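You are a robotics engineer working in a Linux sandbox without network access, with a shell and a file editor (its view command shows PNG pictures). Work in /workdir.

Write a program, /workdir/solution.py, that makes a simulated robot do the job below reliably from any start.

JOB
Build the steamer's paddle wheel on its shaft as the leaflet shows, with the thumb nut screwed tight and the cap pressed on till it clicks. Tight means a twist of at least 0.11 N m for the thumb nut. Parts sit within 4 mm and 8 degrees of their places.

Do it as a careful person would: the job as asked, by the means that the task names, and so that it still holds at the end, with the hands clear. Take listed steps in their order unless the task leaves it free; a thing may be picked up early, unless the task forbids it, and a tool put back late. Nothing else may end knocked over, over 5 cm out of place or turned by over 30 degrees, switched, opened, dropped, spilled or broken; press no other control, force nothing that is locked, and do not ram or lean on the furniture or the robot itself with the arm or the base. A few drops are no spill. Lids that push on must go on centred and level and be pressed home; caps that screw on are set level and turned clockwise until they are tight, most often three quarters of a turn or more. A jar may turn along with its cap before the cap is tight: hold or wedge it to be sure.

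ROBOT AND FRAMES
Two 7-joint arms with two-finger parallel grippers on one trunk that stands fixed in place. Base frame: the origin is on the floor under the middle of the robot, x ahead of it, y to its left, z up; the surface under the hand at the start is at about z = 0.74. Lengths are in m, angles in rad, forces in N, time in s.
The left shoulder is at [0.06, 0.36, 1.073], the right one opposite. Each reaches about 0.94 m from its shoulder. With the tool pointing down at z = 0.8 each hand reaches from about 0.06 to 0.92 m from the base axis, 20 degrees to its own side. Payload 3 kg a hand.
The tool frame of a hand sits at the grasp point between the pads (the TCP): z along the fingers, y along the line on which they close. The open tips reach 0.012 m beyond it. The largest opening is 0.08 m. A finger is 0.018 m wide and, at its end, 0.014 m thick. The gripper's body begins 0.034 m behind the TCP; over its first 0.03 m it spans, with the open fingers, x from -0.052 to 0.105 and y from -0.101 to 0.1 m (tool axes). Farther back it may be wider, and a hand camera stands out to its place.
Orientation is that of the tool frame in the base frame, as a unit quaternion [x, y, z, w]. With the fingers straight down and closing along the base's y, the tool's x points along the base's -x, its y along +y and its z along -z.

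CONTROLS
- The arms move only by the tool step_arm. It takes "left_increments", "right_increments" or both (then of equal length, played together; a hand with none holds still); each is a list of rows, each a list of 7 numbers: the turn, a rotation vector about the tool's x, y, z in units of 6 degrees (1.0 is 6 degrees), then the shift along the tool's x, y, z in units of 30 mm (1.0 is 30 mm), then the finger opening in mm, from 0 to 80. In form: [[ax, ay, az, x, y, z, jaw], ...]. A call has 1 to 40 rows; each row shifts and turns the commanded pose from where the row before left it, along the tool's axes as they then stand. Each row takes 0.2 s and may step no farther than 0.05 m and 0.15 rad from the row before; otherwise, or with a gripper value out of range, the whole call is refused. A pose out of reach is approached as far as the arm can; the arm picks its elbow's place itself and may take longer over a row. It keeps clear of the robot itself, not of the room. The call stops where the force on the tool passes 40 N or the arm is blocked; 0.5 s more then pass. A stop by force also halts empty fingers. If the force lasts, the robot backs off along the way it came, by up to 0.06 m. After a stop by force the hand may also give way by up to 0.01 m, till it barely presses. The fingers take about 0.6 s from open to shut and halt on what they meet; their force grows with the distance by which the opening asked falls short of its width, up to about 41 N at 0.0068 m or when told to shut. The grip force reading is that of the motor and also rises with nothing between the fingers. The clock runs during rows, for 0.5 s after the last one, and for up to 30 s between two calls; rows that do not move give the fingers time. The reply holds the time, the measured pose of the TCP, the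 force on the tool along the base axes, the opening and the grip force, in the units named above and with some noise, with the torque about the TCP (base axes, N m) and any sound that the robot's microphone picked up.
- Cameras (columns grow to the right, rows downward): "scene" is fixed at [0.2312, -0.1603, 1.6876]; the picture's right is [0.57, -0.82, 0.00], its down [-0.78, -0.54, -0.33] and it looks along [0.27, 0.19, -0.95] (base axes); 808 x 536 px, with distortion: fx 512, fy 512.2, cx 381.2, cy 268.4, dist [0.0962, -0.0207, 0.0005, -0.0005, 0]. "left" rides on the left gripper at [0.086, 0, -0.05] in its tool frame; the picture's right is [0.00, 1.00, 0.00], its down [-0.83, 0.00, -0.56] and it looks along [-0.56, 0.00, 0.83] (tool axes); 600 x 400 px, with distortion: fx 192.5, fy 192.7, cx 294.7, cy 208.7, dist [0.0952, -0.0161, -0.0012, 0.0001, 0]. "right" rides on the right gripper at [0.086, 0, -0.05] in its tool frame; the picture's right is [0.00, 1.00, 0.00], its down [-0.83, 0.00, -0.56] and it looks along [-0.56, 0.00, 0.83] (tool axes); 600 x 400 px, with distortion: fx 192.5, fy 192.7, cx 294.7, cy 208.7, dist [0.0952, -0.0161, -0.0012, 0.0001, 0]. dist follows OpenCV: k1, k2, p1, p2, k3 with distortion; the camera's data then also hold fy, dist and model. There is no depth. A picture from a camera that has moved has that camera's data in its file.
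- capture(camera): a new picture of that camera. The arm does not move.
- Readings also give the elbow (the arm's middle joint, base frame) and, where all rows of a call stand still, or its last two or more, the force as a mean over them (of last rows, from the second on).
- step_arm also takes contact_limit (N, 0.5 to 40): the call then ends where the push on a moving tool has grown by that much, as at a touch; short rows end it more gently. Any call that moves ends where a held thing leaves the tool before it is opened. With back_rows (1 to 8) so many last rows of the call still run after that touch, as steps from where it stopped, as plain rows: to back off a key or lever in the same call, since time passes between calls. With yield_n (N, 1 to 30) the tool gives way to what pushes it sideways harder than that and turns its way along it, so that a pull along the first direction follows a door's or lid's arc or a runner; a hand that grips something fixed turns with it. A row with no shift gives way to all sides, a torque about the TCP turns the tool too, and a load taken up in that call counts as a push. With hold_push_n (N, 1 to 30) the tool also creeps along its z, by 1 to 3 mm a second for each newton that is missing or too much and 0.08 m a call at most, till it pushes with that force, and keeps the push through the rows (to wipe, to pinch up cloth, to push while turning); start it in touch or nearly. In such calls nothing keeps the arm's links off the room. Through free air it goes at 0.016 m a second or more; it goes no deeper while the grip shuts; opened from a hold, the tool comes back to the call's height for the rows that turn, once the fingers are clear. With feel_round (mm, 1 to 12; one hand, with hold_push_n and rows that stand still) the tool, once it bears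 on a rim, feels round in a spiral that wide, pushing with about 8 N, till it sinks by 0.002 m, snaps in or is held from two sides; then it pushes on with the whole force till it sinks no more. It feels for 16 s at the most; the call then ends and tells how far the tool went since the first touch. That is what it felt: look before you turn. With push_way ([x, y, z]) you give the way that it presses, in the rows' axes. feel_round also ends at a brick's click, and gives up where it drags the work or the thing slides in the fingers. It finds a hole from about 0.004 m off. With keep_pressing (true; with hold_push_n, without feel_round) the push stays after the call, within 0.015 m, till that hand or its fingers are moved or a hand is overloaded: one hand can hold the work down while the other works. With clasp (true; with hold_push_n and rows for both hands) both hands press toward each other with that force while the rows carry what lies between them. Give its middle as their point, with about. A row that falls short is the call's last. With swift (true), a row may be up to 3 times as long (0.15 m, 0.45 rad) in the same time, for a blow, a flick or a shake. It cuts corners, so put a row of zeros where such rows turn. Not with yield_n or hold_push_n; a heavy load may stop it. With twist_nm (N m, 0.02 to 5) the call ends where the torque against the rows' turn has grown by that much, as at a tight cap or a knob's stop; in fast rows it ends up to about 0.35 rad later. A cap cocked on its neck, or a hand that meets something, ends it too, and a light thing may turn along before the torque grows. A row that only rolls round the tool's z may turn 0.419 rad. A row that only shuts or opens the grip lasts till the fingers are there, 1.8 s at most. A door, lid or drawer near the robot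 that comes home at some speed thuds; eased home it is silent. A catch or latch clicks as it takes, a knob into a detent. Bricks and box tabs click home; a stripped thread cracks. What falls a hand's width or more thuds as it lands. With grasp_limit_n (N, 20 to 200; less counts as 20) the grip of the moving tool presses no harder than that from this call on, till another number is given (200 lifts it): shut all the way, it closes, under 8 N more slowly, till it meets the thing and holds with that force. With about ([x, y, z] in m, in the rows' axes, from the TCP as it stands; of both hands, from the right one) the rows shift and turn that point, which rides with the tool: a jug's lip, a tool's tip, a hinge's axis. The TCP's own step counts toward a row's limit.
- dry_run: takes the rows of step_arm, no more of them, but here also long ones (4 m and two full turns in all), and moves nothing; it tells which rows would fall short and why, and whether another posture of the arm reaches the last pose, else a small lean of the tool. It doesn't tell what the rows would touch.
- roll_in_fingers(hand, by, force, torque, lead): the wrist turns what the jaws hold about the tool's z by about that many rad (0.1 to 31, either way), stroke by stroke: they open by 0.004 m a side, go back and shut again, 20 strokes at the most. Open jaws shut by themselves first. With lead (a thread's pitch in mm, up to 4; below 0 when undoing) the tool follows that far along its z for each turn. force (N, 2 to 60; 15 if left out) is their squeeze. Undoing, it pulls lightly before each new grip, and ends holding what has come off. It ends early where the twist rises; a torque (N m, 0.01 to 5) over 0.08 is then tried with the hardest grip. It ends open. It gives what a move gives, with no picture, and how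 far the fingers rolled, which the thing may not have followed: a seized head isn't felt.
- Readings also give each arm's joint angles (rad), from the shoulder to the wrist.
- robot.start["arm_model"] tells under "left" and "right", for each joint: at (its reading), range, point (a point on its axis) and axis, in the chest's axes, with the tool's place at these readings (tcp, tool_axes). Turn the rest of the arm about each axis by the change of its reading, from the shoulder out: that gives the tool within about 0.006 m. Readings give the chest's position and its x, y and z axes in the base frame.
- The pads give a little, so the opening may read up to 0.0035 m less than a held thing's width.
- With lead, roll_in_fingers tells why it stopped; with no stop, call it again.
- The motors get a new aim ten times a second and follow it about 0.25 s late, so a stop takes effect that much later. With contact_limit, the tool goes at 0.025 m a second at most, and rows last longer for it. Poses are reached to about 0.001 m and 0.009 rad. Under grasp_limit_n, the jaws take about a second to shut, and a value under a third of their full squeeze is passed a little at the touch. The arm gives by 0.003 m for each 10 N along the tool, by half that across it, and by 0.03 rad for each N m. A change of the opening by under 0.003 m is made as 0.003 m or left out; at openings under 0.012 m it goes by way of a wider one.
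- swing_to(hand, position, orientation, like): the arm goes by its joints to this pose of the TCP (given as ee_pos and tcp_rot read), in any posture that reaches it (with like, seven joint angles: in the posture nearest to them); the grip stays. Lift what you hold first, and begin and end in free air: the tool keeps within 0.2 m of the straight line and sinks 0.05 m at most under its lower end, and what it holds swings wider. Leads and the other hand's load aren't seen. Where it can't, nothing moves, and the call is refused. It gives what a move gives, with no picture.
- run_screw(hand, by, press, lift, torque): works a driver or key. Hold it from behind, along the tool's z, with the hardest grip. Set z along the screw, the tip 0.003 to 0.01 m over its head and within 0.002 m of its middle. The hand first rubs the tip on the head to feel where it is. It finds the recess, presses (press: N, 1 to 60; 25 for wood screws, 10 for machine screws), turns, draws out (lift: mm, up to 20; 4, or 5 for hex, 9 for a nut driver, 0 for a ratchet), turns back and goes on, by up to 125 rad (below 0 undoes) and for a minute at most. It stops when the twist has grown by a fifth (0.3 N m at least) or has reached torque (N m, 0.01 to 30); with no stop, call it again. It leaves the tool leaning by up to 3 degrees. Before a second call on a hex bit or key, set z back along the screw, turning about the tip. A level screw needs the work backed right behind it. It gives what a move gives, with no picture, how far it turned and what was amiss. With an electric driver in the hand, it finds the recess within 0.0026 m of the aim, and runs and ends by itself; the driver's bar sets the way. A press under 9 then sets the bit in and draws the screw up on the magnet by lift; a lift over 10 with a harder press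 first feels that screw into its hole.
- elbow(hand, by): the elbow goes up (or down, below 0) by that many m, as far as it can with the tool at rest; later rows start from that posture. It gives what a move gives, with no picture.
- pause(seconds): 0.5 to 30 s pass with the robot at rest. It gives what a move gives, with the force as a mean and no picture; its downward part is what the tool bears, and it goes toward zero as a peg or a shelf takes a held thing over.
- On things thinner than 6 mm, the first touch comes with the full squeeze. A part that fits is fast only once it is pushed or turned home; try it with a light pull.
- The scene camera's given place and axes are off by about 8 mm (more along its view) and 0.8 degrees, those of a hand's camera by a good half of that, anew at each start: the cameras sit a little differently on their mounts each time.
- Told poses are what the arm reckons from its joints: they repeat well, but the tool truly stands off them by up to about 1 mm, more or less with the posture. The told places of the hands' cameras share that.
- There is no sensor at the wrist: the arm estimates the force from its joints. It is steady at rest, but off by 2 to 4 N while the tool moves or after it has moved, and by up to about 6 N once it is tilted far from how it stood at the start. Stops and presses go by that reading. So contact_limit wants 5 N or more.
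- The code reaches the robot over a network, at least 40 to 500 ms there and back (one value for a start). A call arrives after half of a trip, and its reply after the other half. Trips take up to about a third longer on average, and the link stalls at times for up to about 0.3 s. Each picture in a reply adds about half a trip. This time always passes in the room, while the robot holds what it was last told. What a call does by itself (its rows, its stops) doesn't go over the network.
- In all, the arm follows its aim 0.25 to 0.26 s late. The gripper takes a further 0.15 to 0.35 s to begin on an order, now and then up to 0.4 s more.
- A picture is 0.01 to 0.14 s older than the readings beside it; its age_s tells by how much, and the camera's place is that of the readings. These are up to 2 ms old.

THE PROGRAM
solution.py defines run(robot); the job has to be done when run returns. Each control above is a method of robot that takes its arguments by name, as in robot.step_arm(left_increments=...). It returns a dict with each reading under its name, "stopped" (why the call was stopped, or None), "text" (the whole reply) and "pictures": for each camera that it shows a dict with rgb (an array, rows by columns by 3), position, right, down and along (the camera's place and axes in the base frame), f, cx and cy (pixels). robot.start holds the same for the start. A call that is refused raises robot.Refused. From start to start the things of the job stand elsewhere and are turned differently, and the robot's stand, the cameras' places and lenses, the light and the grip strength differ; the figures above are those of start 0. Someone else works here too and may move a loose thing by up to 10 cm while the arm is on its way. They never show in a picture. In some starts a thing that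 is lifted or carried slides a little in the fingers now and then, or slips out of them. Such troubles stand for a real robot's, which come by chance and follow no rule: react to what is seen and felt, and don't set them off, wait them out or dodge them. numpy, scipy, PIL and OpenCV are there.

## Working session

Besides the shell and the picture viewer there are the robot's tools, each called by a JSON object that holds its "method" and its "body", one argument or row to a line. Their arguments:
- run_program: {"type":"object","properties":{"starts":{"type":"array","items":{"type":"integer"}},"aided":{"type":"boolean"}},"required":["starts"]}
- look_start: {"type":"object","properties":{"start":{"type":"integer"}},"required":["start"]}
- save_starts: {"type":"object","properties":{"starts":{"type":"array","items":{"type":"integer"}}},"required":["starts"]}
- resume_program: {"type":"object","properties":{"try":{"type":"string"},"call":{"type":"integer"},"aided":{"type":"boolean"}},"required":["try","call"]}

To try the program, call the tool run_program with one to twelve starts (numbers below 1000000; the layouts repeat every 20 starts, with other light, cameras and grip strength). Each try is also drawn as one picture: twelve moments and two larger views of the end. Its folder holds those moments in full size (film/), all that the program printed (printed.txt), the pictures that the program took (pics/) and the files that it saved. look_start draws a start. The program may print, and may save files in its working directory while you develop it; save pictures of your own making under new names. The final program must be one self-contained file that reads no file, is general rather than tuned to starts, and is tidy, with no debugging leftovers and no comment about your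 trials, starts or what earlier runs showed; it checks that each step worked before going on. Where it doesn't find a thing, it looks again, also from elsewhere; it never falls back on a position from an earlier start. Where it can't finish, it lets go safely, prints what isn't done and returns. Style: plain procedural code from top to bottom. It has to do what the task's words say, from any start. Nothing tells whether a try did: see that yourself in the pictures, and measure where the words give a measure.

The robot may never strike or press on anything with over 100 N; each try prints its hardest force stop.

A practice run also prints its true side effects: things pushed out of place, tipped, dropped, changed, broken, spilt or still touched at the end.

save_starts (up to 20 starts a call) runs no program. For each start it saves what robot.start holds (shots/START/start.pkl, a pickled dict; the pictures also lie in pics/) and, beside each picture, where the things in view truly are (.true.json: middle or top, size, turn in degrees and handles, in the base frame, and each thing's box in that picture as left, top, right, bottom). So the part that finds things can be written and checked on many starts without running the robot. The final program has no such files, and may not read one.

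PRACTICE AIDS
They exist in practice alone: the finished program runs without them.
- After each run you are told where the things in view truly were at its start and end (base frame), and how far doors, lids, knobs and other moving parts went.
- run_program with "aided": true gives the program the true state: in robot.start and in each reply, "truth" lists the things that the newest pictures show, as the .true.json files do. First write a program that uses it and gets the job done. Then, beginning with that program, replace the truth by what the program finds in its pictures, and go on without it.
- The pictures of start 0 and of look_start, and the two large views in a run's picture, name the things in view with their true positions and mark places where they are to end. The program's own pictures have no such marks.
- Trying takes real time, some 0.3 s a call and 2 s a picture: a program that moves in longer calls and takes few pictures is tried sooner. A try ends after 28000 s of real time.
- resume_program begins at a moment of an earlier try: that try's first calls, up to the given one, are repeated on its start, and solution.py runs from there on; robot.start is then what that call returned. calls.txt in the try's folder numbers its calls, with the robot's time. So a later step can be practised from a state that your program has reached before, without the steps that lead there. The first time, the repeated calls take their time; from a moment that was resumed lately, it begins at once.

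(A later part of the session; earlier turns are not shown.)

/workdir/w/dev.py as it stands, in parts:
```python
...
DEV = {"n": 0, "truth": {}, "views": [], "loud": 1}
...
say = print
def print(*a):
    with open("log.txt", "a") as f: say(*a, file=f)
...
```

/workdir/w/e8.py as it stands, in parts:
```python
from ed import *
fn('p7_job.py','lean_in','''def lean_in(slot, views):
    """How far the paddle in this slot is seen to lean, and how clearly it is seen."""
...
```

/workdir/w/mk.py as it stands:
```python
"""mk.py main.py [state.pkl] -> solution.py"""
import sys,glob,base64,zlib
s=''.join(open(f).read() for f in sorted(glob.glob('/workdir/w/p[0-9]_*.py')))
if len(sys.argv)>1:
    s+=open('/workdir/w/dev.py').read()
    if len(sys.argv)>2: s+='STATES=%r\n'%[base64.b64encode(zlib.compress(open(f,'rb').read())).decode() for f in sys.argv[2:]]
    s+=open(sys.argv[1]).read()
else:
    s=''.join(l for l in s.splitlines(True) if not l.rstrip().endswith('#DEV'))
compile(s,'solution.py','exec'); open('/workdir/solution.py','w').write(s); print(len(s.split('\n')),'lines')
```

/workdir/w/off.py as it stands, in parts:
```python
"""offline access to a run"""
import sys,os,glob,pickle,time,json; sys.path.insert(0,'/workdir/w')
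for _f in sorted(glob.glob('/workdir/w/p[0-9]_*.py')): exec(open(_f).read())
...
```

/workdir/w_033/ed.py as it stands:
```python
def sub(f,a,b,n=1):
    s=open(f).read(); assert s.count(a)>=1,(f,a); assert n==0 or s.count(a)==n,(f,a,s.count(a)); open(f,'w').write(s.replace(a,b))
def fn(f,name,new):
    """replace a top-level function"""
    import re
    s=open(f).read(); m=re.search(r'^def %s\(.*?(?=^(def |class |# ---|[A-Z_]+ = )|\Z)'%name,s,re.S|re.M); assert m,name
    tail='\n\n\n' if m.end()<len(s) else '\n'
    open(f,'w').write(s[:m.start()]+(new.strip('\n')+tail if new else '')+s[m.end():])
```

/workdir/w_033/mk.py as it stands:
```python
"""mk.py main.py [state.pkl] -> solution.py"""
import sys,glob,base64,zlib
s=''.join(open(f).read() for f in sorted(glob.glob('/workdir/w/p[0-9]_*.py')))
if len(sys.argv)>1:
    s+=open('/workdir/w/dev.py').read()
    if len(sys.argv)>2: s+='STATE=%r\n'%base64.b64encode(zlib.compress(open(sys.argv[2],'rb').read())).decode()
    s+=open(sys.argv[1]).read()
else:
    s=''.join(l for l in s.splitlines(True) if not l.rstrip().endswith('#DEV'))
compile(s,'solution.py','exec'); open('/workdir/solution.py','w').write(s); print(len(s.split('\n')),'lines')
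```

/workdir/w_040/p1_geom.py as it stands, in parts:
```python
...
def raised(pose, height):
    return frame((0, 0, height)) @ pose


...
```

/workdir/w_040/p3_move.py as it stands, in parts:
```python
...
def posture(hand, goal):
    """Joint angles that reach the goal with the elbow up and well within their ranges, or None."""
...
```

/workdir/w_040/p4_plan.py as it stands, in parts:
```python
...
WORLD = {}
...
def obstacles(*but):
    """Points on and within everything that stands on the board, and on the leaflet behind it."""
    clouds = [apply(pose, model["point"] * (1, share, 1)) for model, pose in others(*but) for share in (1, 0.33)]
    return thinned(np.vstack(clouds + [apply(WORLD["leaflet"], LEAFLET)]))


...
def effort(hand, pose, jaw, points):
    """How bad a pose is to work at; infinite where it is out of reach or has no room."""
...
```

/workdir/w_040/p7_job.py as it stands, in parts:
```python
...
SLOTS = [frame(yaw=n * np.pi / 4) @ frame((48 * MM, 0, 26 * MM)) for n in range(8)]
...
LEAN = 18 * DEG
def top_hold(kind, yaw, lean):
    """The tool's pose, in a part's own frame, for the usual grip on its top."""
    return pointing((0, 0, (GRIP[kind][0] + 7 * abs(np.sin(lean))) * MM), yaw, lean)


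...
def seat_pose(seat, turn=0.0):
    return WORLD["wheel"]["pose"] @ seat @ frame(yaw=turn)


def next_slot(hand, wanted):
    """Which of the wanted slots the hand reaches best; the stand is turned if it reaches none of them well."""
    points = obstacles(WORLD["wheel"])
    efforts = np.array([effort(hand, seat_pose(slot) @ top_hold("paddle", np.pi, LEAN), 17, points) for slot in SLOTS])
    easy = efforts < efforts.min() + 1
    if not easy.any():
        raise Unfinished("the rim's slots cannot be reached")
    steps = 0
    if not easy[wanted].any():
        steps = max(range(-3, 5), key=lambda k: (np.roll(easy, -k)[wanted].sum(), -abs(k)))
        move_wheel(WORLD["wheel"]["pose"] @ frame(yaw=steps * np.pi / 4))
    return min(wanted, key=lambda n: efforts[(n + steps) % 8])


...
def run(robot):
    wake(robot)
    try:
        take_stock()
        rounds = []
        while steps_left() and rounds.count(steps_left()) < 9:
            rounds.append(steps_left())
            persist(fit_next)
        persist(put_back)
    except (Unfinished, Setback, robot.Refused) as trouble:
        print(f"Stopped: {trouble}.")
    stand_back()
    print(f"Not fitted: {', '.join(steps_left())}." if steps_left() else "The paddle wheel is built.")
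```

```bash
cd /workdir/w && cat > /tmp/e.py <<'EOF'
import sys; sys.path.insert(0,'/workdir/w')
from ed import *
sub('p7_job.py','''    points = obstacles(WORLD["wheel"])
    efforts = np.array([effort(hand, seat_pose(slot) @ top_hold("paddle", np.pi, LEAN), 17, points) for slot in SLOTS])
''','''    points, grips = obstacles(WORLD["wheel"]), [seat_pose(slot) @ top_hold("paddle", np.pi, LEAN) for slot in SLOTS]
    efforts = np.array([np.inf if posture(hand, raised(grip, 0.18)) is None else effort(hand, grip, 17, points)
                        for grip in grips])
''')
sub('p7_job.py','''    except (Unfinished, Setback, robot.Refused) as trouble:
        print(f"Stopped: {trouble}.")
''','''    except Exception as trouble:
        print(f"Stopped: {trouble}.")
        import traceback; say(traceback.format_exc()[-400:] * (not isinstance(trouble, (Unfinished, Setback))))  #DEV
''')
EOF
python3 /tmp/e.py; cat dev.py; for s in 720 721 722 724 726 729 730; do echo == $s; grep -E "DROP|Setback|Stopped|hunted|Error" /workdir/runs/039_start$s/log.txt | tail -7 | cut -c1-200; tail -3 /workdir/runs/039_start$s/printed.txt | cut -c1-200; done
```

```text
# ======================= DEV HARNESS
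import pickle, time, base64, zlib, sys
np.set_printoptions(suppress=True, linewidth=220)
DEV = {"n": 0, "truth": {}, "views": [], "loud": 1}
NAMES = {'wheel shaft stand': 'stand', 'wheel rim': 'rim', 'spacer sleeve': 'sleeve', 'paddle board': 'paddle',
         'belt pulley': 'pulley', 'thrust collar': 'collar', 'thumb nut': 'nut', 'shaft cap': 'cap'}
say = print
def print(*a):
    with open("log.txt", "a") as f: say(*a, file=f)
def sm(T): return np.round(untwist(T) / np.repeat([MM, DEG], 3), 1)
def r1(v, k=1): return np.round(np.array(v) * k, 1)
class Spy:
    def __init__(s, robot): s.r = robot; s.start = robot.start; s.Refused = robot.Refused
    def __getattr__(s, name):
        def f(**kw):
            DEV["n"] += 1; t = time.time()
            if ARM["reading"]["time_s"] > DEV.get("cap", 1e9): raise RuntimeError("time cap")
            r = getattr(s.r, name)(**kw)
            DEV["last"] = r.get("truth") or DEV.get("last")
            hand = kw.get("hand") or kw.get("camera") or [k for k in kw if k.endswith("increments")][0].split("_")[0]
            if name != "capture":
                known = ("time_s", "left_", "right_", "chest", "left joints allow", "right joints allow")
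                extra = [l for l in r["text"].split("\n") if l.strip() and not l.strip().startswith(known) and l.strip() != r["stopped"]]
                opts = {k: v for k, v in kw.items() if not k.endswith("increments") and k not in ("hand", "position", "orientation", "like")}
                if opts or extra or r["stopped"] or DEV["loud"] > 1:
                    print(f"#{DEV['n']} t{r['time_s']:.0f} {name} {hand[0]} {opts} p{r1(r[hand + '_ee_pos'], 1000)} F{r1(r[hand + '_contact_force'])} Tz{r[hand + '_ft_torque'][2]:.2f} gap{r[hand + '_finger_gap'] * 1000:.1f} gf{r[hand + '_gripper_force']:.0f}", (r["stopped"] or "")[:75], *extra)
            return r
        return f
_look, _fit = look, fit
def look(hand):
    v = _look(hand); v["n"] = DEV["n"]
    DEV["views"].append({k: v[k] for k in ("n", "hand", "told", "tool", "gap")})
    pickle.dump(DEV["views"], open("views.pkl", "wb"))
    audit(v)
    return v
def fit(views, things, blocks=(), **kw):
    before = [t["pose"].copy() for t in things]
    _fit(views, things, blocks, **kw)
    if not DEV["loud"] or sys._getframe(1).f_code.co_name == "hunt": return
    DEV.setdefault("fits", []).append({"views": [(v["n"], v["slack"], v["bias"]) for v in views], "before": before, "things": [dict(t) for t in things], "built": list(WORLD.get("built", [])), "mount": dict(MOUNT), "kw": kw,
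        "blocks": [([k for k in SHAPES if SHAPES[k] is b][0], p) for b, p in blocks]})
    pickle.dump(DEV["fits"], open("fits.pkl", "wb"))
    if DEV["loud"] > 0.5: print(f" fit{len(DEV['fits']) - 1}", [v["n"] for v in views][-3:], *[f"| {t['kind']} {'in ' + str(sm(t['pose'] @ twist([0,0,0,0,np.pi,0]))) if t['hand'] else str(r1(t['pose'][:3, 3], 1000)) + f' y{yaw_of(t['pose']) / DEG:.1f}'} d{sm(inv(b) @ t['pose'])} m{t['match']:.2f} n{t['seen']:.0f}" for t, b in list(zip(things, before))[:3]])
def save(name):
    arm = {k: v for k, v in ARM.items() if k not in ("robot", "reading")}
    pickle.dump((arm, MOUNT, WORLD, DEV["n"], DEV["views"], {k: v for k, v in ARM["reading"].items() if k != "pictures"}), open(f"state_{name}.pkl", "wb"))
    print(f"== saved {name} at call {DEV['n']} t{ARM['reading']['time_s']:.0f}")
def restore(robot):
    arm, mount, world, DEV["n"], DEV["views"], reading = min((pickle.loads(zlib.decompress(base64.b64decode(s))) for s in STATES), key=lambda s: sum(np.abs(np.subtract(s[5][h + '_ee_pos'], robot.start[h + '_ee_pos'])).sum() for h in HANDS) + abs(s[5]['time_s'] - robot.start['time_s']) * 1e-3)
    ARM.update(arm, robot=Spy(robot), reading=reading); MOUNT.update(mount); WORLD.update(world); WORLD.setdefault("table", apply(WORLD["board"]["pose"], lattice(span(0.17, 0.004), span(0.4, 0.004), 0))[:, :2])
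    SHAPES["wheel"] = joined(WORLD["built"])
def note(*a): print(" ", *a)
def truth(kind):
    return [(r1(t["centre"], 1000).tolist(), t["yaw"], t["tilt"]) for t in DEV["last"] or [] if NAMES.get(t["name"]) == kind]
def part_of(kind): return [p for p in WORLD["things"] if p["kind"] == kind][0]
MID = {"wheel": 78.5, "rim": 9, "sleeve": 24, "paddle": 36, "pulley": 6, "collar": 5, "nut": 7, "cap": 7.5}
def audit(v):
    if not WORLD.get("wheel") or not DEV.get("last"): return
    mine = [(t["kind"], (tool_of(t["hand"]) if t["hand"] else np.eye(4)) @ t["pose"], bool(t["hand"])) for t in WORLD["things"] if t["kind"] in MID]
    mine += [(k, WORLD["wheel"]["pose"] @ s, False) for k, s in WORLD["built"][1:]]
    for t in DEV["last"]:
        k = NAMES.get(t["name"], "").replace("stand", "wheel")
        own = [(np.array(t["centre"]) - apply(p, (0, 0, MID[k] * MM)), h) for kk, p, h in mine if kk == k]
        if not own: continue
        d, h = min(own, key=lambda o: np.linalg.norm(o[0]))
        key = (k, tuple(np.round(np.array(t["centre"]) / 0.006)))
        if (np.linalg.norm(d[:3 if h else 2]) > (2.8 if h else 5) * MM or t["tilt"] > (1 if h else 2)) and key not in DEV.setdefault("told", set()):
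            DEV["told"].add(key); print(f"  TRUTH #{DEV['n']} {k}{' held' * h} at {r1(t['centre'], 1000)} off {r1(d, 1000)} tilt {t['tilt']}")
def twist_now(hand): return r1([ARM["robot"].r.pause(seconds=1)[hand + "_ft_torque"][2] for _ in "ab"], 100) + 0 * DEV.update(n=DEV["n"] + 2).__sizeof__()
def near_truth(part):
    own = [t for t in DEV.get("last") or [] if NAMES.get(t["name"]) == part["kind"]]
    if not own: return "no truth"
    t = min(own, key=lambda t: np.linalg.norm(t["centre"] - part["middle"])); return f"truth off {r1(t['centre'] - part['middle'], 1000)} tilt {t['tilt']}"
def keep_hunt(kind, guess, close):
    DEV.setdefault("hunts", []).append(pickle.dumps((kind, guess, [v["n"] for v in close], WORLD, MOUNT, DEV.get("last")))); pickle.dump(DEV["hunts"], open("hunts.pkl", "wb"))
def drop_at(hand, goal, share):
    """carry toward the goal and open the fingers on the way"""
    start = ARM[hand]["aim"]; top = raised(start, max(0, FREE_Z + hanging(hand, start) - start[2, 3]))
    part = ARM[hand]["load"]
    if share < 0: glide(hand, raised(top, share * 0.12), pace=0.045)
    else:
        glide(hand, top, pace=0.045); glide(hand, frame((goal - top[:3, 3]) * (share, share, 0)) @ top)
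    at = tool_of(hand) @ part["pose"]
    glide(hand, jaw=GRIP[part["kind"]][1] + 6, rest=2)
    part.update(pose=at, hand=None); ARM[hand]["load"] = None
    return at
== 720
  hunted paddle [561.5 -23.6 811.6] [563.  -21.5 811.6] 6.0 [51.8 80. ] truth off [-1.  -2.5 -0.6] tilt 8
Setback: the paddle is not where it was.
  hunted paddle [567.9 -38.  811.8] [545.2 -48.9 809. ] 29.8 [43.2 85.4] truth off [-0.2 -2.1  3. ] tilt 30
Setback: the paddle is not where it was.
  hunted paddle [451.7 -55.5 811.7] [451.4 -55.3 812. ] 9.3 [51.9 89.2] truth off [-0.4 -0.7 -1. ] tilt 9
Setback: the paddle is not where it was.
Stopped: one setback followed another.
#606 Setback: the paddle is not where it was.
#661 Setback: the paddle is not where it was.
left 6 ['Stopped: one setback followed another.', 'Not fitted: paddle, top rim, pulley, collar, nut, cap.']
== 721
  hunted rim [580.7 295.5 759. ] [582.4 295.8 770.3] 0.3 [74.6 69.3] truth off [  0.6   0.2 -12.3] tilt 180
  hunted rim [583.2 299.3 780.4] [582.2 296.  770.3] 0.7 [77.  71.5] truth off [  0.8   0.  -12.3] tilt 180
Setback: the rim is not in the fingers.
  hunted rim [583.7 297.  759. ] [582.2 295.9 769.8] 0.3 [69.9 69.4] truth off [  0.8   0.1 -11.8] tilt 180
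  hunted rim [581.7 295.  776.4] [582.  295.7 770.2] 0.2 [70.1 72.2] truth off [  1.    0.3 -12.2] tilt 180
Setback: the rim is not in the fingers.
  hunted rim [582.2 295.5 759. ] [582.3 295.8 770.1] 0.3 [70.2 69.6] truth off [  0.7   0.2 -12.1] tilt 180
RuntimeError: time cap

left 5 ["#744 t1772 step_arm l {'contact_limit': 12} p[576.6 312.2 838.6] F[ 1.1 -0.1  2.6] Tz0.06 gap80.0 gf0 ", '  hunted rim [582.2 295.5 759. ] [582.3 295.8 770.1] 0.3 [70.2 69.6] truth off [  0.7
== 722
Setback: the paddle does not go on.
  hunted paddle [382.  184.7 750.8] [382.3 184.  751.5] 89.9 [79.7 83.2] truth off [-0.3 -0.  -0.5] tilt 90
  hunted paddle [417.5  74.3 750.8] [417.8  74.  751.8] 89.4 [84.1 79.2] truth off [-0.8  0.  -0.8] tilt 90
  hunted paddle [421.2 -27.3 783.5] [420.6 -27.4 784.7] 90.6 [40.3 84.6] truth off [ 0.4  0.4 -1.7] tilt 90
Setback: the paddle does not go on.
  hunted paddle [381.7 184.8 750.7] [382.2 184.1 751.7] 90.7 [81.  83.8] truth off [-0.2 -0.1 -0.7] tilt 90
  hunted paddle [435.8 101.1 784.6] [435.8 101.5 785.7] 0.3 [107.   93.6] truth off [ 0.2 -0.5 -0.7] tilt 0
RuntimeError: time cap

left 8 ["#638 t1790 step_arm l {'contact_limit': 12} p[ 369.8  368.9 1049.9] F[0.4 2.2 0.5] Tz-0.02 gap79.8 gf0 ", "#640 t1798 step_arm r {'contact_limit': 12} p[412.  -27.  890.8] F[0.3 0.2 0.1] Tz0.
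== 724
  hunted cap [679.5 189.1 759. ] [647.  206.5 763.3] 40.4 [11.8 19.4] truth off [  87.  -315.5   91.7] tilt 0
  hunted cap [ 734.7 -109.5  856.7] [ 734.9 -110.2  857. ] 10.4 [27.  81.6] truth off [-0.9  1.2 -2. ] tilt 0
  hunted cap [877.1  73.2 787.1] [876.6  72.  783.2] 11.8 [53.7 31.2] truth off [-142.6 -181.    71.8] tilt 0
  hunted cap [854.1 -58.9 760.9] [855.7 -42.1 761.5] 53.1 [54.3 59.6] no truth
  hunted cap [ 858.3 -213.6  799.4] [ 848.2 -201.7  763.7] 15.5 [52.  60.6] truth off [-114.2   92.7   91.3] tilt 0
  hunted cap [ 850.5 -204.4  769.2] [ 846.7 -213.2  752.7] 110.0 [58.1 69.2] truth off [-112.7  104.2  102.3] tilt 0
Stopped: there is no room to take the cap.
#468 DROP cap 0.77
#470 Setback: the cap has left the fingers.
left 1 ['Stopped: there is no room to take the cap.', 'Not fitted: cap.']
== 726
Setback: the rim is not in the fingers.
  hunted rim [793.3 182.  759. ] [788.5 186.6 770.9] 0.1 [75.8 71.7] truth off [ -0.5  -0.6 -12.9] tilt 180
Setback: the rim is not in the fingers.
  hunted rim [793.3 185.  759. ] [788.5 186.5 770.9] 0.1 [65.5 72. ] truth off [ -0.5  -0.5 -12.9] tilt 180
  hunted rim [791.8 186.5 759. ] [788.4 186.5 770.9] 0.1 [66.5 71.7] truth off [ -0.4  -0.5 -12.9] tilt 180
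Setback: the rim is not in the fingers.
  hunted rim [794.8 185.  759. ] [788.5 186.5 771. ] 0.1 [74.6 72.1] truth off [ -0.5  -0.5 -13. ] tilt 180
RuntimeError: time cap

left 5 ['  grasp rim left 10.1 False 25 [788.5 186.5 782.   -0.1  -0.   31.2]', "#782 t1803 step_arm l {'contact_limit': 12} p[788.8 186.6 831.8] F[ 1.3 -1.6  0.5] Tz-0.04 gap36.9 gf0 "]
== 729
Setback: the nut has left the fingers.
  hunted nut [569.4 142.4 759. ] [571.3 121.5 758.9] 93.1 [10.4 34.6] truth off [-30.3 -85.5  91.1] tilt 130
  hunted nut [ 596.5 -267.2  757.7] [ 601.3 -266.9  752.3] 61.1 [10.1 45.4] truth off [-60.3 302.9  97.7] tilt 130
  hunted nut [544.   33.  846.7] [544.2  34.  848.7] 58.2 [33.7 65.7] truth off [-3.2  2.   1.3] tilt 130
  hunted nut [ 719.8 -198.6  757.9] [ 721.9 -195.9  762.5] 92.8 [12.9 41.7] truth off [-180.9  231.9   87.5] tilt 130
  hunted nut [563.9  82.8 834.2] [571.1  76.1 798.4] 81.6 [ 7.9 60.5] truth off [-30.1 -40.1  51.6] tilt 130
  hunted nut [544.3  36.8 866.7] [546.1  33.9 851.6] 84.9 [26. 51.] truth off [-5.1  2.1 -1.6] tilt 130
#151 Setback: the paddle has left the fingers.
#437 DROP nut 0.70
#439 Setback: the nut has left the fingers.
== 730
Setback: the pulley has left the fingers.
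  hunted pulley [ 489.4 -190.6  759. ] [ 470.3 -158.4  793.2] 74.7 [12.5 30.9] truth off [199.7 125.4  59.8] tilt 1
  hunted pulley [ 490.9 -157.6  759. ] [ 458.4 -191.6  786.7] 95.1 [25.  21.4] truth off [211.6 158.6  66.3] tilt 1
  hunted pulley [ 493.9 -103.6  759. ] [505.4 -73.7 770. ] 100.5 [14.3 32.1] truth off [164.6  40.7  83. ] tilt 1
  hunted pulley [894.3 300.1 767.2] [912.2 293.  777.5] 75.2 [48.9 59.9] truth off [-242.2 -326.    75.5] tilt 1
  hunted pulley [872.8 110.4 770.6] [884.5  75.9 765.9] 105.2 [45.5 80.2] truth off [-214.5 -108.9   87.1] tilt 1
Stopped: there is no room to take the pulley.
#537 DROP pulley 0.74
#539 Setback: the pulley has left the fingers.
left 4 ['Stopped: there is no room to take the pulley.', 'Not fitted: pulley, collar, nut, cap.']
```

```bash
cd /workdir/w && python3 mk.py m12.py
```

```text
2051 lines
```

{"method": "run_program", "body": {
  "starts": [740,741,742,743,744,745,746,747,748,749],
  "aided": true
}}

```text
start 740: the program ran to its end; ended at 1801 s after 742 calls; force stops 0; side effects: none; picture: runs/041_start740/film.png
truly, at the start (base frame, m): wheel shaft stand middle [0.503, 0.006, 0.827], turned -45.0 degrees; wheel rim middle [0.465, 0.251, 0.758], turned -93.0 degrees; wheel rim middle [0.608, 0.236, 0.758], turned -83.0 degrees; spacer sleeve middle [0.514, 0.104, 0.773], turned 153.0 degrees; paddle board middle [0.432, -0.166, 0.787], turned -93.0 degrees; paddle board middle [0.492, -0.169, 0.787], turned -93.0 degrees; paddle board middle [0.552, -0.172, 0.787], turned -93.0 degrees; paddle board middle [0.612, -0.175, 0.787], turned -93.0 degrees; paddle board middle [0.429, -0.238, 0.787], turned -93.0 degrees; paddle board middle [0.489, -0.241, 0.787], turned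 -93.0 degrees; paddle board middle [0.549, -0.244, 0.787], turned -93.0 degrees; paddle board middle [0.609, -0.247, 0.787], turned -93.0 degrees; belt pulley middle [0.652, 0.052, 0.755], turned 120.0 degrees; thrust collar middle [0.398, 0.072, 0.754], turned -35.0 degrees; thumb nut middle [0.614, -0.131, 0.756], turned -5.0 degrees; shaft cap middle [0.582, 0.128, 0.757], turned -81.0 degrees
truly, at the end (base frame, m): wheel shaft stand middle [0.515, 0.045, 0.827], turned -136.0 degrees; wheel rim middle [0.515, 0.045, 0.784], turned 135.0 degrees; wheel rim middle [0.515, 0.045, 0.85], turned -136.0 degrees; spacer sleeve middle [0.515, 0.045, 0.817], turned 63.0 degrees; paddle board middle [0.482, 0.079, 0.811], turned 134.0 degrees; paddle board middle [0.563, 0.045, 0.811], turned -180.0 degrees; paddle board middle [0.549, 0.011, 0.811], turned -45.0 degrees; paddle board middle [0.549, 0.079, 0.811], turned 45.0 degrees; paddle board middle [0.515, 0.093, 0.811], turned 90.0 degrees; paddle board middle [0.467, 0.045, 0.811], turned 180.0 degrees; paddle board middle [0.515, -0.003, 0.811], turned -91.0 degrees; paddle board middle [0.481, 0.012, 0.811], turned -135.0 degrees; belt pulley middle [0.515, 0.045, 0.865], turned 44.0 degrees; thrust collar middle [0.515, 0.045, 0.876], turned -80.0 degrees; thumb nut middle [0.513, 0.259, 0.756], turned -30.0 degrees; shaft cap middle [0.582, 0.128, 0.757], turned -81.0 degrees
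#104 DROP paddle 0.11
#106 Setback: the paddle has left the fingers.
#230 DROP paddle -0.08
#233 Setback: the paddle has left the fingers.
#567 DROP pulley -0.19
#570 Setback: the pulley has left the fingers.
#731 DROP nut -0.09
#734 Setback: the nut has left the fingers.
in look
    view = make_view(hand, ARM["robot"].capture(camera=hand)["pictures"][hand], gap=gap_of(hand))
                           ~~~~~~~~~~~~~~~~~~~~^^^^^^^^^^^^^
  File "solution.py", line 1937, in f
    if ARM["reading"]["time_s"] > DEV.get("cap", 1e9): raise RuntimeError("time cap")
                                                       ^^^^^^^^^^^^^^^^^^^^^^^^^^^^^^
RuntimeError: time cap

reply = ARM["robot"].step_arm(**{hand + "_increments": rows}, **options)
                             ~~~~~~~~~~~~~~~~~~~~~^^^^^^^^^^^^^^^^^^^^^^^^^^^^^^^^^^^^^^^^^^^
  File "solution.py", line 1937, in f
    if ARM["reading"]["time_s"] > DEV.get("cap", 1e9): raise RuntimeError("time cap")
                                                       ^^^^^^^^^^^^^^^^^^^^^^^^^^^^^^
RuntimeError: time cap

left 2 ["#742 t1801 step_arm r {'contact_limit': 12} p[468.  -60.6 945.1] F[-1.6  1.4 -1.6] Tz0.01 gap79.5 gf0 ", 'Stopped: time cap.']

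start 741: the program ran to its end; ended at 1090 s after 446 calls; force stops 0; side effects: none; picture: runs/041_start741/film.png
truly, at the start (base frame, m): wheel shaft stand middle [0.634, 0.162, 0.827], turned 9.0 degrees; wheel rim middle [0.472, 0.377, 0.758], turned -89.0 degrees; wheel rim middle [0.64, 0.369, 0.758], turned 79.0 degrees; spacer sleeve middle [0.472, 0.252, 0.773], turned -21.0 degrees; paddle board middle [0.509, -0.06, 0.787], turned -89.0 degrees; paddle board middle [0.569, -0.059, 0.787], turned -89.0 degrees; paddle board middle [0.629, -0.059, 0.787], turned -89.0 degrees; paddle board middle [0.689, -0.058, 0.787], turned -89.0 degrees; paddle board middle [0.51, -0.132, 0.787], turned -89.0 degrees; paddle board middle [0.57, -0.131, 0.787], turned -89.0 degrees; paddle board middle [0.63, -0.131, 0.787], turned -89.0 degrees; paddle board middle [0.69, -0.13, 0.787], turned -89.0 degrees; belt pulley middle [0.487, 0.092, 0.755], turned 146.0 degrees; thrust collar middle [0.642, 0.246, 0.754], turned 14.0 degrees; thumb nut middle [0.464, 0.157, 0.756], turned -10.0 degrees; shaft cap middle [0.524, 0.16, 0.757], turned -133.0 degrees
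truly, at the end (base frame, m): wheel shaft stand middle [0.634, 0.162, 0.827], turned -170.0 degrees; wheel rim middle [0.634, 0.162, 0.85], turned -171.0 degrees; wheel rim middle [0.634, 0.162, 0.784], turned -171.0 degrees; spacer sleeve middle [0.634, 0.162, 0.817], turned 143.0 degrees; paddle board middle [0.642, 0.114, 0.811], turned -81.0 degrees; paddle board middle [0.673, 0.134, 0.811], turned -36.0 degrees; paddle board middle [0.627, 0.209, 0.811], turned 99.0 degrees; paddle board middle [0.587, 0.154, 0.811], turned -171.0 degrees; paddle board middle [0.606, 0.123, 0.811], turned -126.0 degrees; paddle board middle [0.682, 0.169, 0.811], turned 9.0 degrees; paddle board middle [0.662, 0.2, 0.811], turned 54.0 degrees; thrust collar middle [0.642, 0.246, 0.754], turned 14.0 degrees; shaft cap middle [0.524, 0.16, 0.757], turned -133.0 degrees; paddle wheel leaflet middle [0.878, 0.204, 0.873], turned -87.0 degrees; paddle wheel work board middle [0.587, 0.131, 0.751], turned -89.0 degrees; blue club t-shirt middle [0.664, -0.365, 0.775], its own corners (two of the hem, then the upper outer ends) [[0.689, -0.424, 0.741], [0.641, -0.374, 0.741], [0.675, -0.259, 0.741], [0.703, -0.34, 0.741]], the middle of its top edge [0.686, -0.349, 0.817], 17% lying open
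#299 DROP pulley 0.83
#301 Setback: the pulley has left the fingers.

left 4 ['Stopped: there is no room to take the pulley.', 'Not fitted: pulley, collar, nut, cap.']

start 742: the program ran to its end; ended at 1615 s after 662 calls; force stops 1, the hardest at 40 N; side effects: none; picture: runs/041_start742/film.png
truly, at the start (base frame, m): wheel shaft stand middle [0.455, -0.045, 0.827], turned -118.0 degrees; wheel rim middle [0.379, 0.13, 0.758], turned 30.0 degrees; wheel rim middle [0.569, 0.177, 0.758], turned -86.0 degrees; spacer sleeve middle [0.379, -0.166, 0.773], turned -144.0 degrees; paddle board middle [0.37, -0.214, 0.787], turned -96.0 degrees; paddle board middle [0.43, -0.22, 0.787], turned -96.0 degrees; paddle board middle [0.49, -0.227, 0.787], turned -96.0 degrees; paddle board middle [0.549, -0.233, 0.787], turned -96.0 degrees; paddle board middle [0.363, -0.286, 0.787], turned -96.0 degrees; paddle board middle [0.422, -0.292, 0.787], turned -96.0 degrees; paddle board middle [0.482, -0.298, 0.787], turned -96.0 degrees; paddle board middle [0.542, -0.305, 0.787], turned -96.0 degrees; belt pulley middle [0.345, -0.105, 0.755], turned -10.0 degrees; thrust collar middle [0.547, -0.144, 0.754], turned -123.0 degrees; thumb nut middle [0.608, -0.043, 0.756], turned -174.0 degrees; shaft cap middle [0.426, -0.165, 0.757], turned 136.0 degrees
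truly, at the end (base frame, m): wheel shaft stand middle [0.458, -0.015, 0.827], turned 142.0 degrees; wheel rim middle [0.458, -0.015, 0.784], turned -37.0 degrees; wheel rim middle [0.458, -0.015, 0.85], turned -128.0 degrees; spacer sleeve middle [0.458, -0.015, 0.817], turned 120.0 degrees; paddle board middle [0.487, 0.024, 0.811], turned 52.0 degrees; paddle board middle [0.451, 0.033, 0.811], turned 97.0 degrees; paddle board middle [0.496, -0.043, 0.811], turned -37.0 degrees; paddle board middle [0.464, -0.062, 0.811], turned -82.0 degrees; paddle board middle [0.505, -0.008, 0.811], turned 8.0 degrees; paddle board middle [0.42, 0.014, 0.811], turned 143.0 degrees; paddle board middle [0.411, -0.021, 0.811], turned -173.0 degrees; paddle board middle [0.429, -0.053, 0.811], turned -128.0 degrees; belt pulley middle [0.458, -0.015, 0.865], turned -128.0 degrees; thrust collar middle [0.458, -0.014, 0.876], turned 8.0 degrees; thumb nut middle [0.458, -0.015, 0.889], turned 103.0 degrees; shaft cap middle [0.458, -0.015, 0.905], turned -108.0 degrees
#340 Setback: the stand is not where it was put.
#429 DROP cap 0.62
#431 Setback: the cap has left the fingers.
#490 Setback: the cap is not in the fingers.
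left 0 ['#662 t1615 step_arm r {} p[ 370.3 -479.9 1049.9] F[0.7 0.2 0.3] Tz-0.01 gap79.6 gf0  stops so far: 1, the hardest at 40 N', 'The paddle wheel is built.']

start 743: the program ran to its end; ended at 1673 s after 685 calls; force stops 0; side effects: none; picture: runs/041_start743/film.png
truly, at the start (base frame, m): wheel shaft stand middle [0.569, -0.021, 0.827], turned 83.0 degrees; wheel rim middle [0.547, 0.192, 0.758], turned -90.0 degrees; wheel rim middle [0.701, 0.197, 0.758], turned -6.0 degrees; spacer sleeve middle [0.708, -0.092, 0.773], turned -114.0 degrees; paddle board middle [0.535, -0.226, 0.787], turned -90.0 degrees; paddle board middle [0.595, -0.226, 0.787], turned -90.0 degrees; paddle board middle [0.655, -0.226, 0.787], turned -90.0 degrees; paddle board middle [0.715, -0.226, 0.787], turned -90.0 degrees; paddle board middle [0.535, -0.298, 0.787], turned -90.0 degrees; paddle board middle [0.595, -0.298, 0.787], turned -90.0 degrees; paddle board middle [0.655, -0.298, 0.787], turned -90.0 degrees; paddle board middle [0.715, -0.298, 0.787], turned -90.0 degrees; belt pulley middle [0.739, 0.055, 0.755], turned -14.0 degrees; thrust collar middle [0.751, -0.071, 0.754], turned -29.0 degrees; thumb nut middle [0.652, -0.026, 0.756], turned -105.0 degrees; shaft cap middle [0.503, 0.073, 0.757], turned 127.0 degrees
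truly, at the end (base frame, m): wheel shaft stand middle [0.569, -0.022, 0.827], turned -22.0 degrees; wheel rim middle [0.569, -0.022, 0.784], turned 160.0 degrees; wheel rim middle [0.569, -0.022, 0.85], turned -21.0 degrees; spacer sleeve middle [0.569, -0.022, 0.817], turned 164.0 degrees; paddle board middle [0.614, -0.039, 0.811], turned -21.0 degrees; paddle board middle [0.613, -0.002, 0.811], turned -155.0 degrees; paddle board middle [0.589, -0.066, 0.811], turned -66.0 degrees; paddle board middle [0.553, -0.067, 0.811], turned -111.0 degrees; paddle board middle [0.549, 0.022, 0.811], turned 114.0 degrees; paddle board middle [0.586, 0.023, 0.811], turned 69.0 degrees; paddle board middle [0.525, -0.005, 0.811], turned 160.0 degrees; paddle board middle [0.526, -0.042, 0.811], turned -156.0 degrees; belt pulley middle [0.569, -0.022, 0.865], turned -22.0 degrees; thrust collar middle [0.57, -0.022, 0.876], turned 28.0 degrees; thumb nut middle [0.569, -0.022, 0.889], turned 171.0 degrees; shaft cap middle [0.569, -0.022, 0.905], turned -179.0 degrees
#192 DROP paddle 0.44
#194 Setback: the paddle has left the fingers.
#372 Setback: the pulley is not where it was.
#420 DROP pulley -0.23
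#423 Setback: the pulley has left the fingers.
#490 DROP collar -0.04
#493 Setback: the collar has left the fingers.
#573 DROP nut 0.04
#575 Setback: the nut has left the fingers.
left 0 ['  TRUTH #683 paddle at [613.  -2. 811.] off [-0.7 -0.6 -0.1] tilt 180', 'The paddle wheel is built.']

start 744: the program ran to its end; ended at 1204 s after 519 calls; force stops 0; side effects: none; picture: runs/041_start744/film.png
truly, at the start (base frame, m): wheel shaft stand middle [0.743, -0.043, 0.827], turned 11.0 degrees; wheel rim middle [0.553, 0.188, 0.758], turned -91.0 degrees; wheel rim middle [0.735, 0.171, 0.758], turned 86.0 degrees; spacer sleeve middle [0.542, -0.133, 0.773], turned -124.0 degrees; paddle board middle [0.534, -0.23, 0.787], turned -91.0 degrees; paddle board middle [0.594, -0.231, 0.787], turned -91.0 degrees; paddle board middle [0.654, -0.232, 0.787], turned -91.0 degrees; paddle board middle [0.714, -0.233, 0.787], turned -91.0 degrees; paddle board middle [0.533, -0.302, 0.787], turned -91.0 degrees; paddle board middle [0.593, -0.303, 0.787], turned -91.0 degrees; paddle board middle [0.653, -0.304, 0.787], turned -91.0 degrees; paddle board middle [0.713, -0.305, 0.787], turned -91.0 degrees; belt pulley middle [0.503, 0.063, 0.755], turned -132.0 degrees; thrust collar middle [0.641, 0.043, 0.754], turned 148.0 degrees; thumb nut middle [0.593, 0.029, 0.756], turned -74.0 degrees; shaft cap middle [0.751, -0.267, 0.757], turned -20.0 degrees
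truly, at the end (base frame, m): wheel shaft stand middle [0.742, -0.041, 0.827], turned 180.0 degrees; wheel rim middle [0.742, -0.041, 0.85], turned -90.0 degrees; wheel rim middle [0.742, -0.041, 0.784], turned -90.0 degrees; spacer sleeve middle [0.742, -0.041, 0.817], turned 86.0 degrees; paddle board middle [0.708, -0.007, 0.811], turned 134.0 degrees; paddle board middle [0.741, -0.089, 0.811], turned -90.0 degrees; paddle board middle [0.775, -0.075, 0.811], turned -45.0 degrees; paddle board middle [0.742, 0.007, 0.811], turned 90.0 degrees; paddle board middle [0.694, -0.041, 0.811], turned 180.0 degrees; paddle board middle [0.708, -0.075, 0.811], turned -135.0 degrees; paddle board middle [0.789, -0.042, 0.811], turned 0.0 degrees; paddle board middle [0.776, -0.008, 0.811], turned 45.0 degrees; belt pulley middle [0.742, -0.041, 0.865], turned 180.0 degrees; thrust collar middle [0.741, -0.041, 0.876], turned -141.0 degrees; thumb nut middle [0.742, -0.041, 0.889], turned -120.0 degrees; shaft cap middle [0.742, -0.041, 0.905], turned -40.0 degrees
#350 DROP collar -0.24
#353 Setback: the collar has left the fingers.
#449 DROP cap 0.22
#451 Setback: the cap has left the fingers.
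left 0 ["#514 t1196 step_arm r {'contact_limit': 15} p[742.  -42.  892.4] F[ 0.7  1.9 -8.2] Tz0.13 gap25.5 gf41 ", 'The paddle wheel is built.']

start 745: the program ran to its end; ended at 1801 s after 750 calls; force stops 0; side effects: none; picture: runs/041_start745/film.png
truly, at the start (base frame, m): wheel shaft stand middle [0.612, 0.141, 0.827], turned 5.0 degrees; wheel rim middle [0.416, 0.377, 0.758], turned 138.0 degrees; wheel rim middle [0.625, 0.312, 0.758], turned 8.0 degrees; spacer sleeve middle [0.401, 0.169, 0.773], turned 71.0 degrees; paddle board middle [0.435, -0.026, 0.787], turned -90.0 degrees; paddle board middle [0.495, -0.026, 0.787], turned -90.0 degrees; paddle board middle [0.555, -0.026, 0.787], turned -90.0 degrees; paddle board middle [0.615, -0.026, 0.787], turned -90.0 degrees; paddle board middle [0.435, -0.098, 0.787], turned -90.0 degrees; paddle board middle [0.495, -0.098, 0.787], turned -90.0 degrees; paddle board middle [0.555, -0.098, 0.787], turned -90.0 degrees; paddle board middle [0.615, -0.098, 0.787], turned -90.0 degrees; belt pulley middle [0.395, 0.05, 0.755], turned 145.0 degrees; thrust collar middle [0.404, 0.211, 0.754], turned -118.0 degrees; thumb nut middle [0.662, -0.012, 0.756], turned -77.0 degrees; shaft cap middle [0.441, 0.147, 0.757], turned -50.0 degrees
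truly, at the end (base frame, m): wheel shaft stand middle [0.556, 0.217, 0.827], turned 125.0 degrees; wheel rim middle [0.556, 0.217, 0.85], turned 125.0 degrees; wheel rim middle [0.555, 0.217, 0.784], turned 125.0 degrees; spacer sleeve middle [0.555, 0.217, 0.817], turned 107.0 degrees; paddle board middle [0.528, 0.256, 0.811], turned 125.0 degrees; paddle board middle [0.564, 0.264, 0.811], turned 80.0 degrees; paddle board middle [0.583, 0.177, 0.811], turned -55.0 degrees; paddle board middle [0.516, 0.19, 0.811], turned -145.0 degrees; paddle board middle [0.509, 0.225, 0.811], turned 170.0 degrees; paddle board middle [0.547, 0.17, 0.811], turned -100.0 degrees; paddle board middle [0.603, 0.208, 0.811], turned -10.0 degrees; belt pulley middle [0.556, 0.217, 0.865], turned 125.0 degrees; thrust collar middle [0.556, 0.216, 0.876], turned -37.0 degrees; thumb nut middle [0.556, 0.217, 0.889], turned 3.0 degrees; shaft cap middle [0.582, 0.004, 0.757], turned -77.0 degrees; paddle wheel work board middle [0.515, 0.164, 0.751], turned -90.0 degrees
#63 DROP sleeve 0.79
#65 Setback: the sleeve has left the fingers.
#206 DROP paddle 0.55
#208 Setback: the paddle has left the fingers.
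#463 DROP top rim 0.34
#465 Setback: the rim has left the fingers.
#606 DROP collar -0.00
#608 Setback: the collar has left the fingers.
#722 DROP cap 0.68
#724 Setback: the cap has left the fingers.
reply = ARM["robot"].step_arm(**{hand + "_increments": rows}, **options)
                             ~~~~~~~~~~~~~~~~~~~~~^^^^^^^^^^^^^^^^^^^^^^^^^^^^^^^^^^^^^^^^^^^
  File "solution.py", line 1937, in f
    if ARM["reading"]["time_s"] > DEV.get("cap", 1e9): raise RuntimeError("time cap")
                                                       ^^^^^^^^^^^^^^^^^^^^^^^^^^^^^^
RuntimeError: time cap

reply = ARM["robot"].step_arm(**{hand + "_increments": rows}, **options)
                             ~~~~~~~~~~~~~~~~~~~~~^^^^^^^^^^^^^^^^^^^^^^^^^^^^^^^^^^^^^^^^^^^
  File "solution.py", line 1937, in f
    if ARM["reading"]["time_s"] > DEV.get("cap", 1e9): raise RuntimeError("time cap")
                                                       ^^^^^^^^^^^^^^^^^^^^^^^^^^^^^^
RuntimeError: time cap

left 1 ["#747 t1796 step_arm l {'contact_limit': 12} p[576.6 -12.1 837.5] F[-0.1  0.   1.2] Tz0.06 gap80.0 gf0 ", 'Stopped: time cap.']

start 746: the program ran to its end; ended at 1451 s after 506 calls; force stops 0; side effects: pw paddle7 on the floor; picture: runs/041_start746/film.png
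truly, at the start (base frame, m): wheel shaft stand middle [0.638, 0.085, 0.827], turned -88.0 degrees; wheel rim middle [0.602, 0.252, 0.758], turned -94.0 degrees; wheel rim middle [0.763, 0.216, 0.758], turned -88.0 degrees; spacer sleeve middle [0.773, 0.1, 0.773], turned -59.0 degrees; paddle board middle [0.563, -0.164, 0.787], turned -94.0 degrees; paddle board middle [0.623, -0.168, 0.787], turned -94.0 degrees; paddle board middle [0.683, -0.172, 0.787], turned -94.0 degrees; paddle board middle [0.743, -0.176, 0.787], turned -94.0 degrees; paddle board middle [0.558, -0.236, 0.787], turned -94.0 degrees; paddle board middle [0.618, -0.24, 0.787], turned -94.0 degrees; paddle board middle [0.678, -0.244, 0.787], turned -94.0 degrees; paddle board middle [0.738, -0.248, 0.787], turned -94.0 degrees; belt pulley middle [0.785, -0.075, 0.755], turned 8.0 degrees; thrust collar middle [0.73, -0.091, 0.754], turned -147.0 degrees; thumb nut middle [0.548, -0.006, 0.756], turned 31.0 degrees; shaft cap middle [0.623, -0.012, 0.757], turned -65.0 degrees
truly, at the end (base frame, m): wheel shaft stand middle [0.639, 0.085, 0.827], turned 137.0 degrees; wheel rim middle [0.639, 0.085, 0.784], turned 137.0 degrees; wheel rim middle [0.763, 0.216, 0.758], turned -88.0 degrees; spacer sleeve middle [0.639, 0.085, 0.817], turned 160.0 degrees; paddle board middle [0.687, 0.087, 0.811], turned 1.0 degrees; paddle board middle [0.635, -0.073, 0.766], turned 126.0 degrees; paddle board middle [0.641, 0.037, 0.811], turned 93.0 degrees; paddle board middle [0.637, 0.133, 0.811], turned 92.0 degrees; paddle board middle [0.671, 0.12, 0.811], turned 48.0 degrees; paddle board middle [0.591, 0.083, 0.811], turned -178.0 degrees; paddle board middle [0.557, -0.482, 0.017],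 turned 1.0 degrees; paddle board middle [0.604, 0.117, 0.811], turned 137.0 degrees; belt pulley middle [0.785, -0.075, 0.755], turned 8.0 degrees; thrust collar middle [0.73, -0.091, 0.754], turned -147.0 degrees; thumb nut middle [0.548, -0.006, 0.756], turned 31.0 degrees; shaft cap middle [0.623, -0.012, 0.757], turned -65.0 degrees
#125 DROP paddle -0.03
#128 Setback: the paddle has left the fingers.
#196 Setback: the paddle has left the fingers.
#342 DROP paddle -0.18
#345 Setback: the paddle has left the fingers.

left 7 ['Stopped: the paddle is nowhere to be seen.', 'Not fitted: paddle, paddle, top rim, pulley, collar, nut, cap.']

start 747: the program ran to its end; ended at 960 s after 436 calls; force stops 0; side effects: none; picture: runs/041_start747/film.png
truly, at the start (base frame, m): wheel shaft stand middle [0.462, 0.002, 0.827], turned 10.0 degrees; wheel rim middle [0.503, 0.247, 0.758], turned -90.0 degrees; wheel rim middle [0.647, 0.239, 0.758], turned -80.0 degrees; spacer sleeve middle [0.571, 0.068, 0.773], turned 3.0 degrees; paddle board middle [0.49, -0.171, 0.787], turned -90.0 degrees; paddle board middle [0.55, -0.171, 0.787], turned -90.0 degrees; paddle board middle [0.61, -0.171, 0.787], turned -90.0 degrees; paddle board middle [0.67, -0.171, 0.787], turned -90.0 degrees; paddle board middle [0.49, -0.243, 0.787], turned -90.0 degrees; paddle board middle [0.55, -0.243, 0.787], turned -90.0 degrees; paddle board middle [0.61, -0.243, 0.787], turned -90.0 degrees; paddle board middle [0.67, -0.243, 0.787], turned -90.0 degrees; belt pulley middle [0.557, 0.012, 0.755], turned -179.0 degrees; thrust collar middle [0.625, -0.09, 0.754], turned -134.0 degrees; thumb nut middle [0.507, -0.095, 0.756], turned 161.0 degrees; shaft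 cap middle [0.475, 0.153, 0.757], turned -29.0 degrees
truly, at the end (base frame, m): wheel shaft stand middle [0.464, 0.017, 0.827], turned -91.0 degrees; wheel rim middle [0.465, 0.017, 0.784], turned 179.0 degrees; wheel rim middle [0.464, 0.017, 0.85], turned -91.0 degrees; spacer sleeve middle [0.464, 0.018, 0.817], turned -117.0 degrees; paddle board middle [0.499, 0.051, 0.811], turned 44.0 degrees; paddle board middle [0.431, 0.052, 0.811], turned 134.0 degrees; paddle board middle [0.417, 0.018, 0.811], turned 179.0 degrees; paddle board middle [0.464, -0.031, 0.811], turned -91.0 degrees; paddle board middle [0.512, 0.017, 0.811], turned -1.0 degrees; paddle board middle [0.465, 0.065, 0.811], turned 89.0 degrees; paddle board middle [0.498, -0.017, 0.811], turned -46.0 degrees; paddle board middle [0.43, -0.016, 0.811], turned -136.0 degrees; belt pulley middle [0.464, 0.017, 0.865], turned 179.0 degrees; thrust collar middle [0.464, 0.018, 0.876], turned -134.0 degrees; thumb nut middle [0.464, 0.017, 0.889], turned 175.0 degrees; shaft cap middle [0.464, 0.017, 0.905], turned -31.0 degrees
left 0 ['== saved 15 at call 434 t958', 'The paddle wheel is built.']

start 748: the program ran to its end; ended at 1755 s after 788 calls; force stops 0; side effects: none; picture: runs/041_start748/film.png
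truly, at the start (base frame, m): wheel shaft stand middle [0.524, 0.158, 0.827], turned -39.0 degrees; wheel rim middle [0.495, 0.398, 0.758], turned -154.0 degrees; wheel rim middle [0.683, 0.392, 0.758], turned -78.0 degrees; spacer sleeve middle [0.654, 0.099, 0.773], turned -179.0 degrees; paddle board middle [0.543, -0.024, 0.787], turned -88.0 degrees; paddle board middle [0.603, -0.022, 0.787], turned -88.0 degrees; paddle board middle [0.663, -0.019, 0.787], turned -88.0 degrees; paddle board middle [0.723, -0.017, 0.787], turned -88.0 degrees; paddle board middle [0.545, -0.096, 0.787], turned -88.0 degrees; paddle board middle [0.605, -0.094, 0.787], turned -88.0 degrees; paddle board middle [0.665, -0.091, 0.787], turned -88.0 degrees; paddle board middle [0.725, -0.089, 0.787], turned -88.0 degrees; belt pulley middle [0.752, 0.126, 0.755], turned 94.0 degrees; thrust collar middle [0.664, 0.215, 0.754], turned -172.0 degrees; thumb nut middle [0.502, 0.263, 0.756], turned 36.0 degrees; shaft cap middle [0.551, 0.029, 0.757], turned 8.0 degrees
truly, at the end (base frame, m): wheel shaft stand middle [0.501, 0.163, 0.827], turned 74.0 degrees; wheel rim middle [0.501, 0.162, 0.784], turned -105.0 degrees; wheel rim middle [0.501, 0.162, 0.85], turned -105.0 degrees; spacer sleeve middle [0.501, 0.162, 0.817], turned -61.0 degrees; paddle board middle [0.455, 0.175, 0.811], turned 165.0 degrees; paddle board middle [0.489, 0.116, 0.811], turned -105.0 degrees; paddle board middle [0.525, 0.121, 0.811], turned 120.0 degrees; paddle board middle [0.514, 0.209, 0.811], turned 75.0 degrees; paddle board middle [0.46, 0.139, 0.811], turned -150.0 degrees; paddle board middle [0.548, 0.15, 0.811], turned -15.0 degrees; paddle board middle [0.543, 0.186, 0.811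], turned 30.0 degrees; paddle board middle [0.478, 0.204, 0.811], turned 120.0 degrees; belt pulley middle [0.502, 0.162, 0.865], turned -16.0 degrees; thrust collar middle [0.501, 0.162, 0.876], turned 158.0 degrees; thumb nut middle [0.501, 0.163, 0.889], turned 9.0 degrees; shaft cap middle [0.501, 0.163, 0.905], turned 8.0 degrees
#82 DROP paddle 0.85
#84 Setback: the paddle has left the fingers.
#274 DROP paddle -0.23
#277 Setback: the paddle has left the fingers.
#424 DROP top rim 0.43
#426 Setback: the rim has left the fingers.
#556 Setback: a paddle is out of its slot.
left 0 ['== saved 15 at call 786 t1754', 'The paddle wheel is built.']

start 749: the program ran to its end; ended at 1803 s after 672 calls; force stops 0; side effects: none; picture: runs/041_start749/film.png
truly, at the start (base frame, m): wheel shaft stand middle [0.501, 0.01, 0.827], turned 26.0 degrees; wheel rim middle [0.497, 0.231, 0.758], turned -71.0 degrees; wheel rim middle [0.706, 0.238, 0.758], turned -166.0 degrees; spacer sleeve middle [0.526, 0.11, 0.773], turned 128.0 degrees; paddle board middle [0.531, -0.193, 0.787], turned -91.0 degrees; paddle board middle [0.591, -0.194, 0.787], turned -91.0 degrees; paddle board middle [0.651, -0.195, 0.787], turned -91.0 degrees; paddle board middle [0.711, -0.195, 0.787], turned -91.0 degrees; paddle board middle [0.53, -0.265, 0.787], turned -91.0 degrees; paddle board middle [0.59, -0.266, 0.787], turned -91.0 degrees; paddle board middle [0.65, -0.267, 0.787], turned -91.0 degrees; paddle board middle [0.71, -0.267, 0.787], turned -91.0 degrees; belt pulley middle [0.619, 0.051, 0.755], turned -85.0 degrees; thrust collar middle [0.498, -0.089, 0.754], turned 31.0 degrees; thumb nut middle [0.599, -0.032, 0.756], turned -89.0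 degrees; shaft cap middle [0.672, -0.062, 0.757], turned -4.0 degrees
truly, at the end (base frame, m): wheel shaft stand middle [0.502, 0.056, 0.827], turned -64.0 degrees; wheel rim middle [0.502, 0.056, 0.784], turned -153.0 degrees; wheel rim middle [0.502, 0.055, 0.85], turned -154.0 degrees; spacer sleeve middle [0.502, 0.056, 0.817], turned 34.0 degrees; paddle board middle [0.545, 0.077, 0.811], turned -154.0 degrees; paddle board middle [0.456, 0.071, 0.811], turned 161.0 degrees; paddle board middle [0.547, 0.04, 0.811], turned -19.0 degrees; paddle board middle [0.459, 0.034, 0.811], turned -154.0 degrees; paddle board middle [0.481, 0.098, 0.811], turned 116.0 degrees; paddle board middle [0.517, 0.101, 0.811], turned 71.0 degrees; paddle board middle [0.523, 0.013, 0.811], turned -64.0 degrees; paddle board middle [0.487, 0.01, 0.811], turned -109.0 degrees; belt pulley middle [0.502, 0.055, 0.865], turned 26.0 degrees; thrust collar middle [0.502, 0.056, 0.876], turned -168.0 degrees; thumb nut middle [0.502, 0.056, 0.889], turned -123.0 degrees; shaft cap middle [0.672, -0.062, 0.757], turned -4.0 degrees
#148 DROP paddle -0.19
#151 Setback: the paddle has left the fingers.
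#276 DROP paddle 0.15
#278 Setback: the paddle has left the fingers.
#399 Setback: the rim is not where it was.
#473 DROP pulley 0.79
#475 Setback: the pulley has left the fingers.
ll
    ARM["reading"] = reply = getattr(ARM["robot"], control)(hand=hand, **options)
                             ~~~~~~~~~~~~~~~~~~~~~~~~~~~~~~^^^^^^^^^^^^^^^^^^^^^^
  File "solution.py", line 1937, in f
    if ARM["reading"]["time_s"] > DEV.get("cap", 1e9): raise RuntimeError("time cap")
                                                       ^^^^^^^^^^^^^^^^^^^^^^^^^^^^^^
RuntimeError: time cap

reply = ARM["robot"].step_arm(**{hand + "_increments": rows}, **options)
                             ~~~~~~~~~~~~~~~~~~~~~^^^^^^^^^^^^^^^^^^^^^^^^^^^^^^^^^^^^^^^^^^^
  File "solution.py", line 1937, in f
    if ARM["reading"]["time_s"] > DEV.get("cap", 1e9): raise RuntimeError("time cap")
                                                       ^^^^^^^^^^^^^^^^^^^^^^^^^^^^^^
RuntimeError: time cap

left 2 ["#672 t1803 roll_in_fingers l {'by': 25, 'lead': 1.25, 'force': 15, 'torque': 0.16} p[502.3  55.7 900.7] F[1.2 0.6 0.2] Tz-0.12 gap39.4 gf0  fingers rolled: 16.232 strokes: 6", 'Stopped: time cap.']
```

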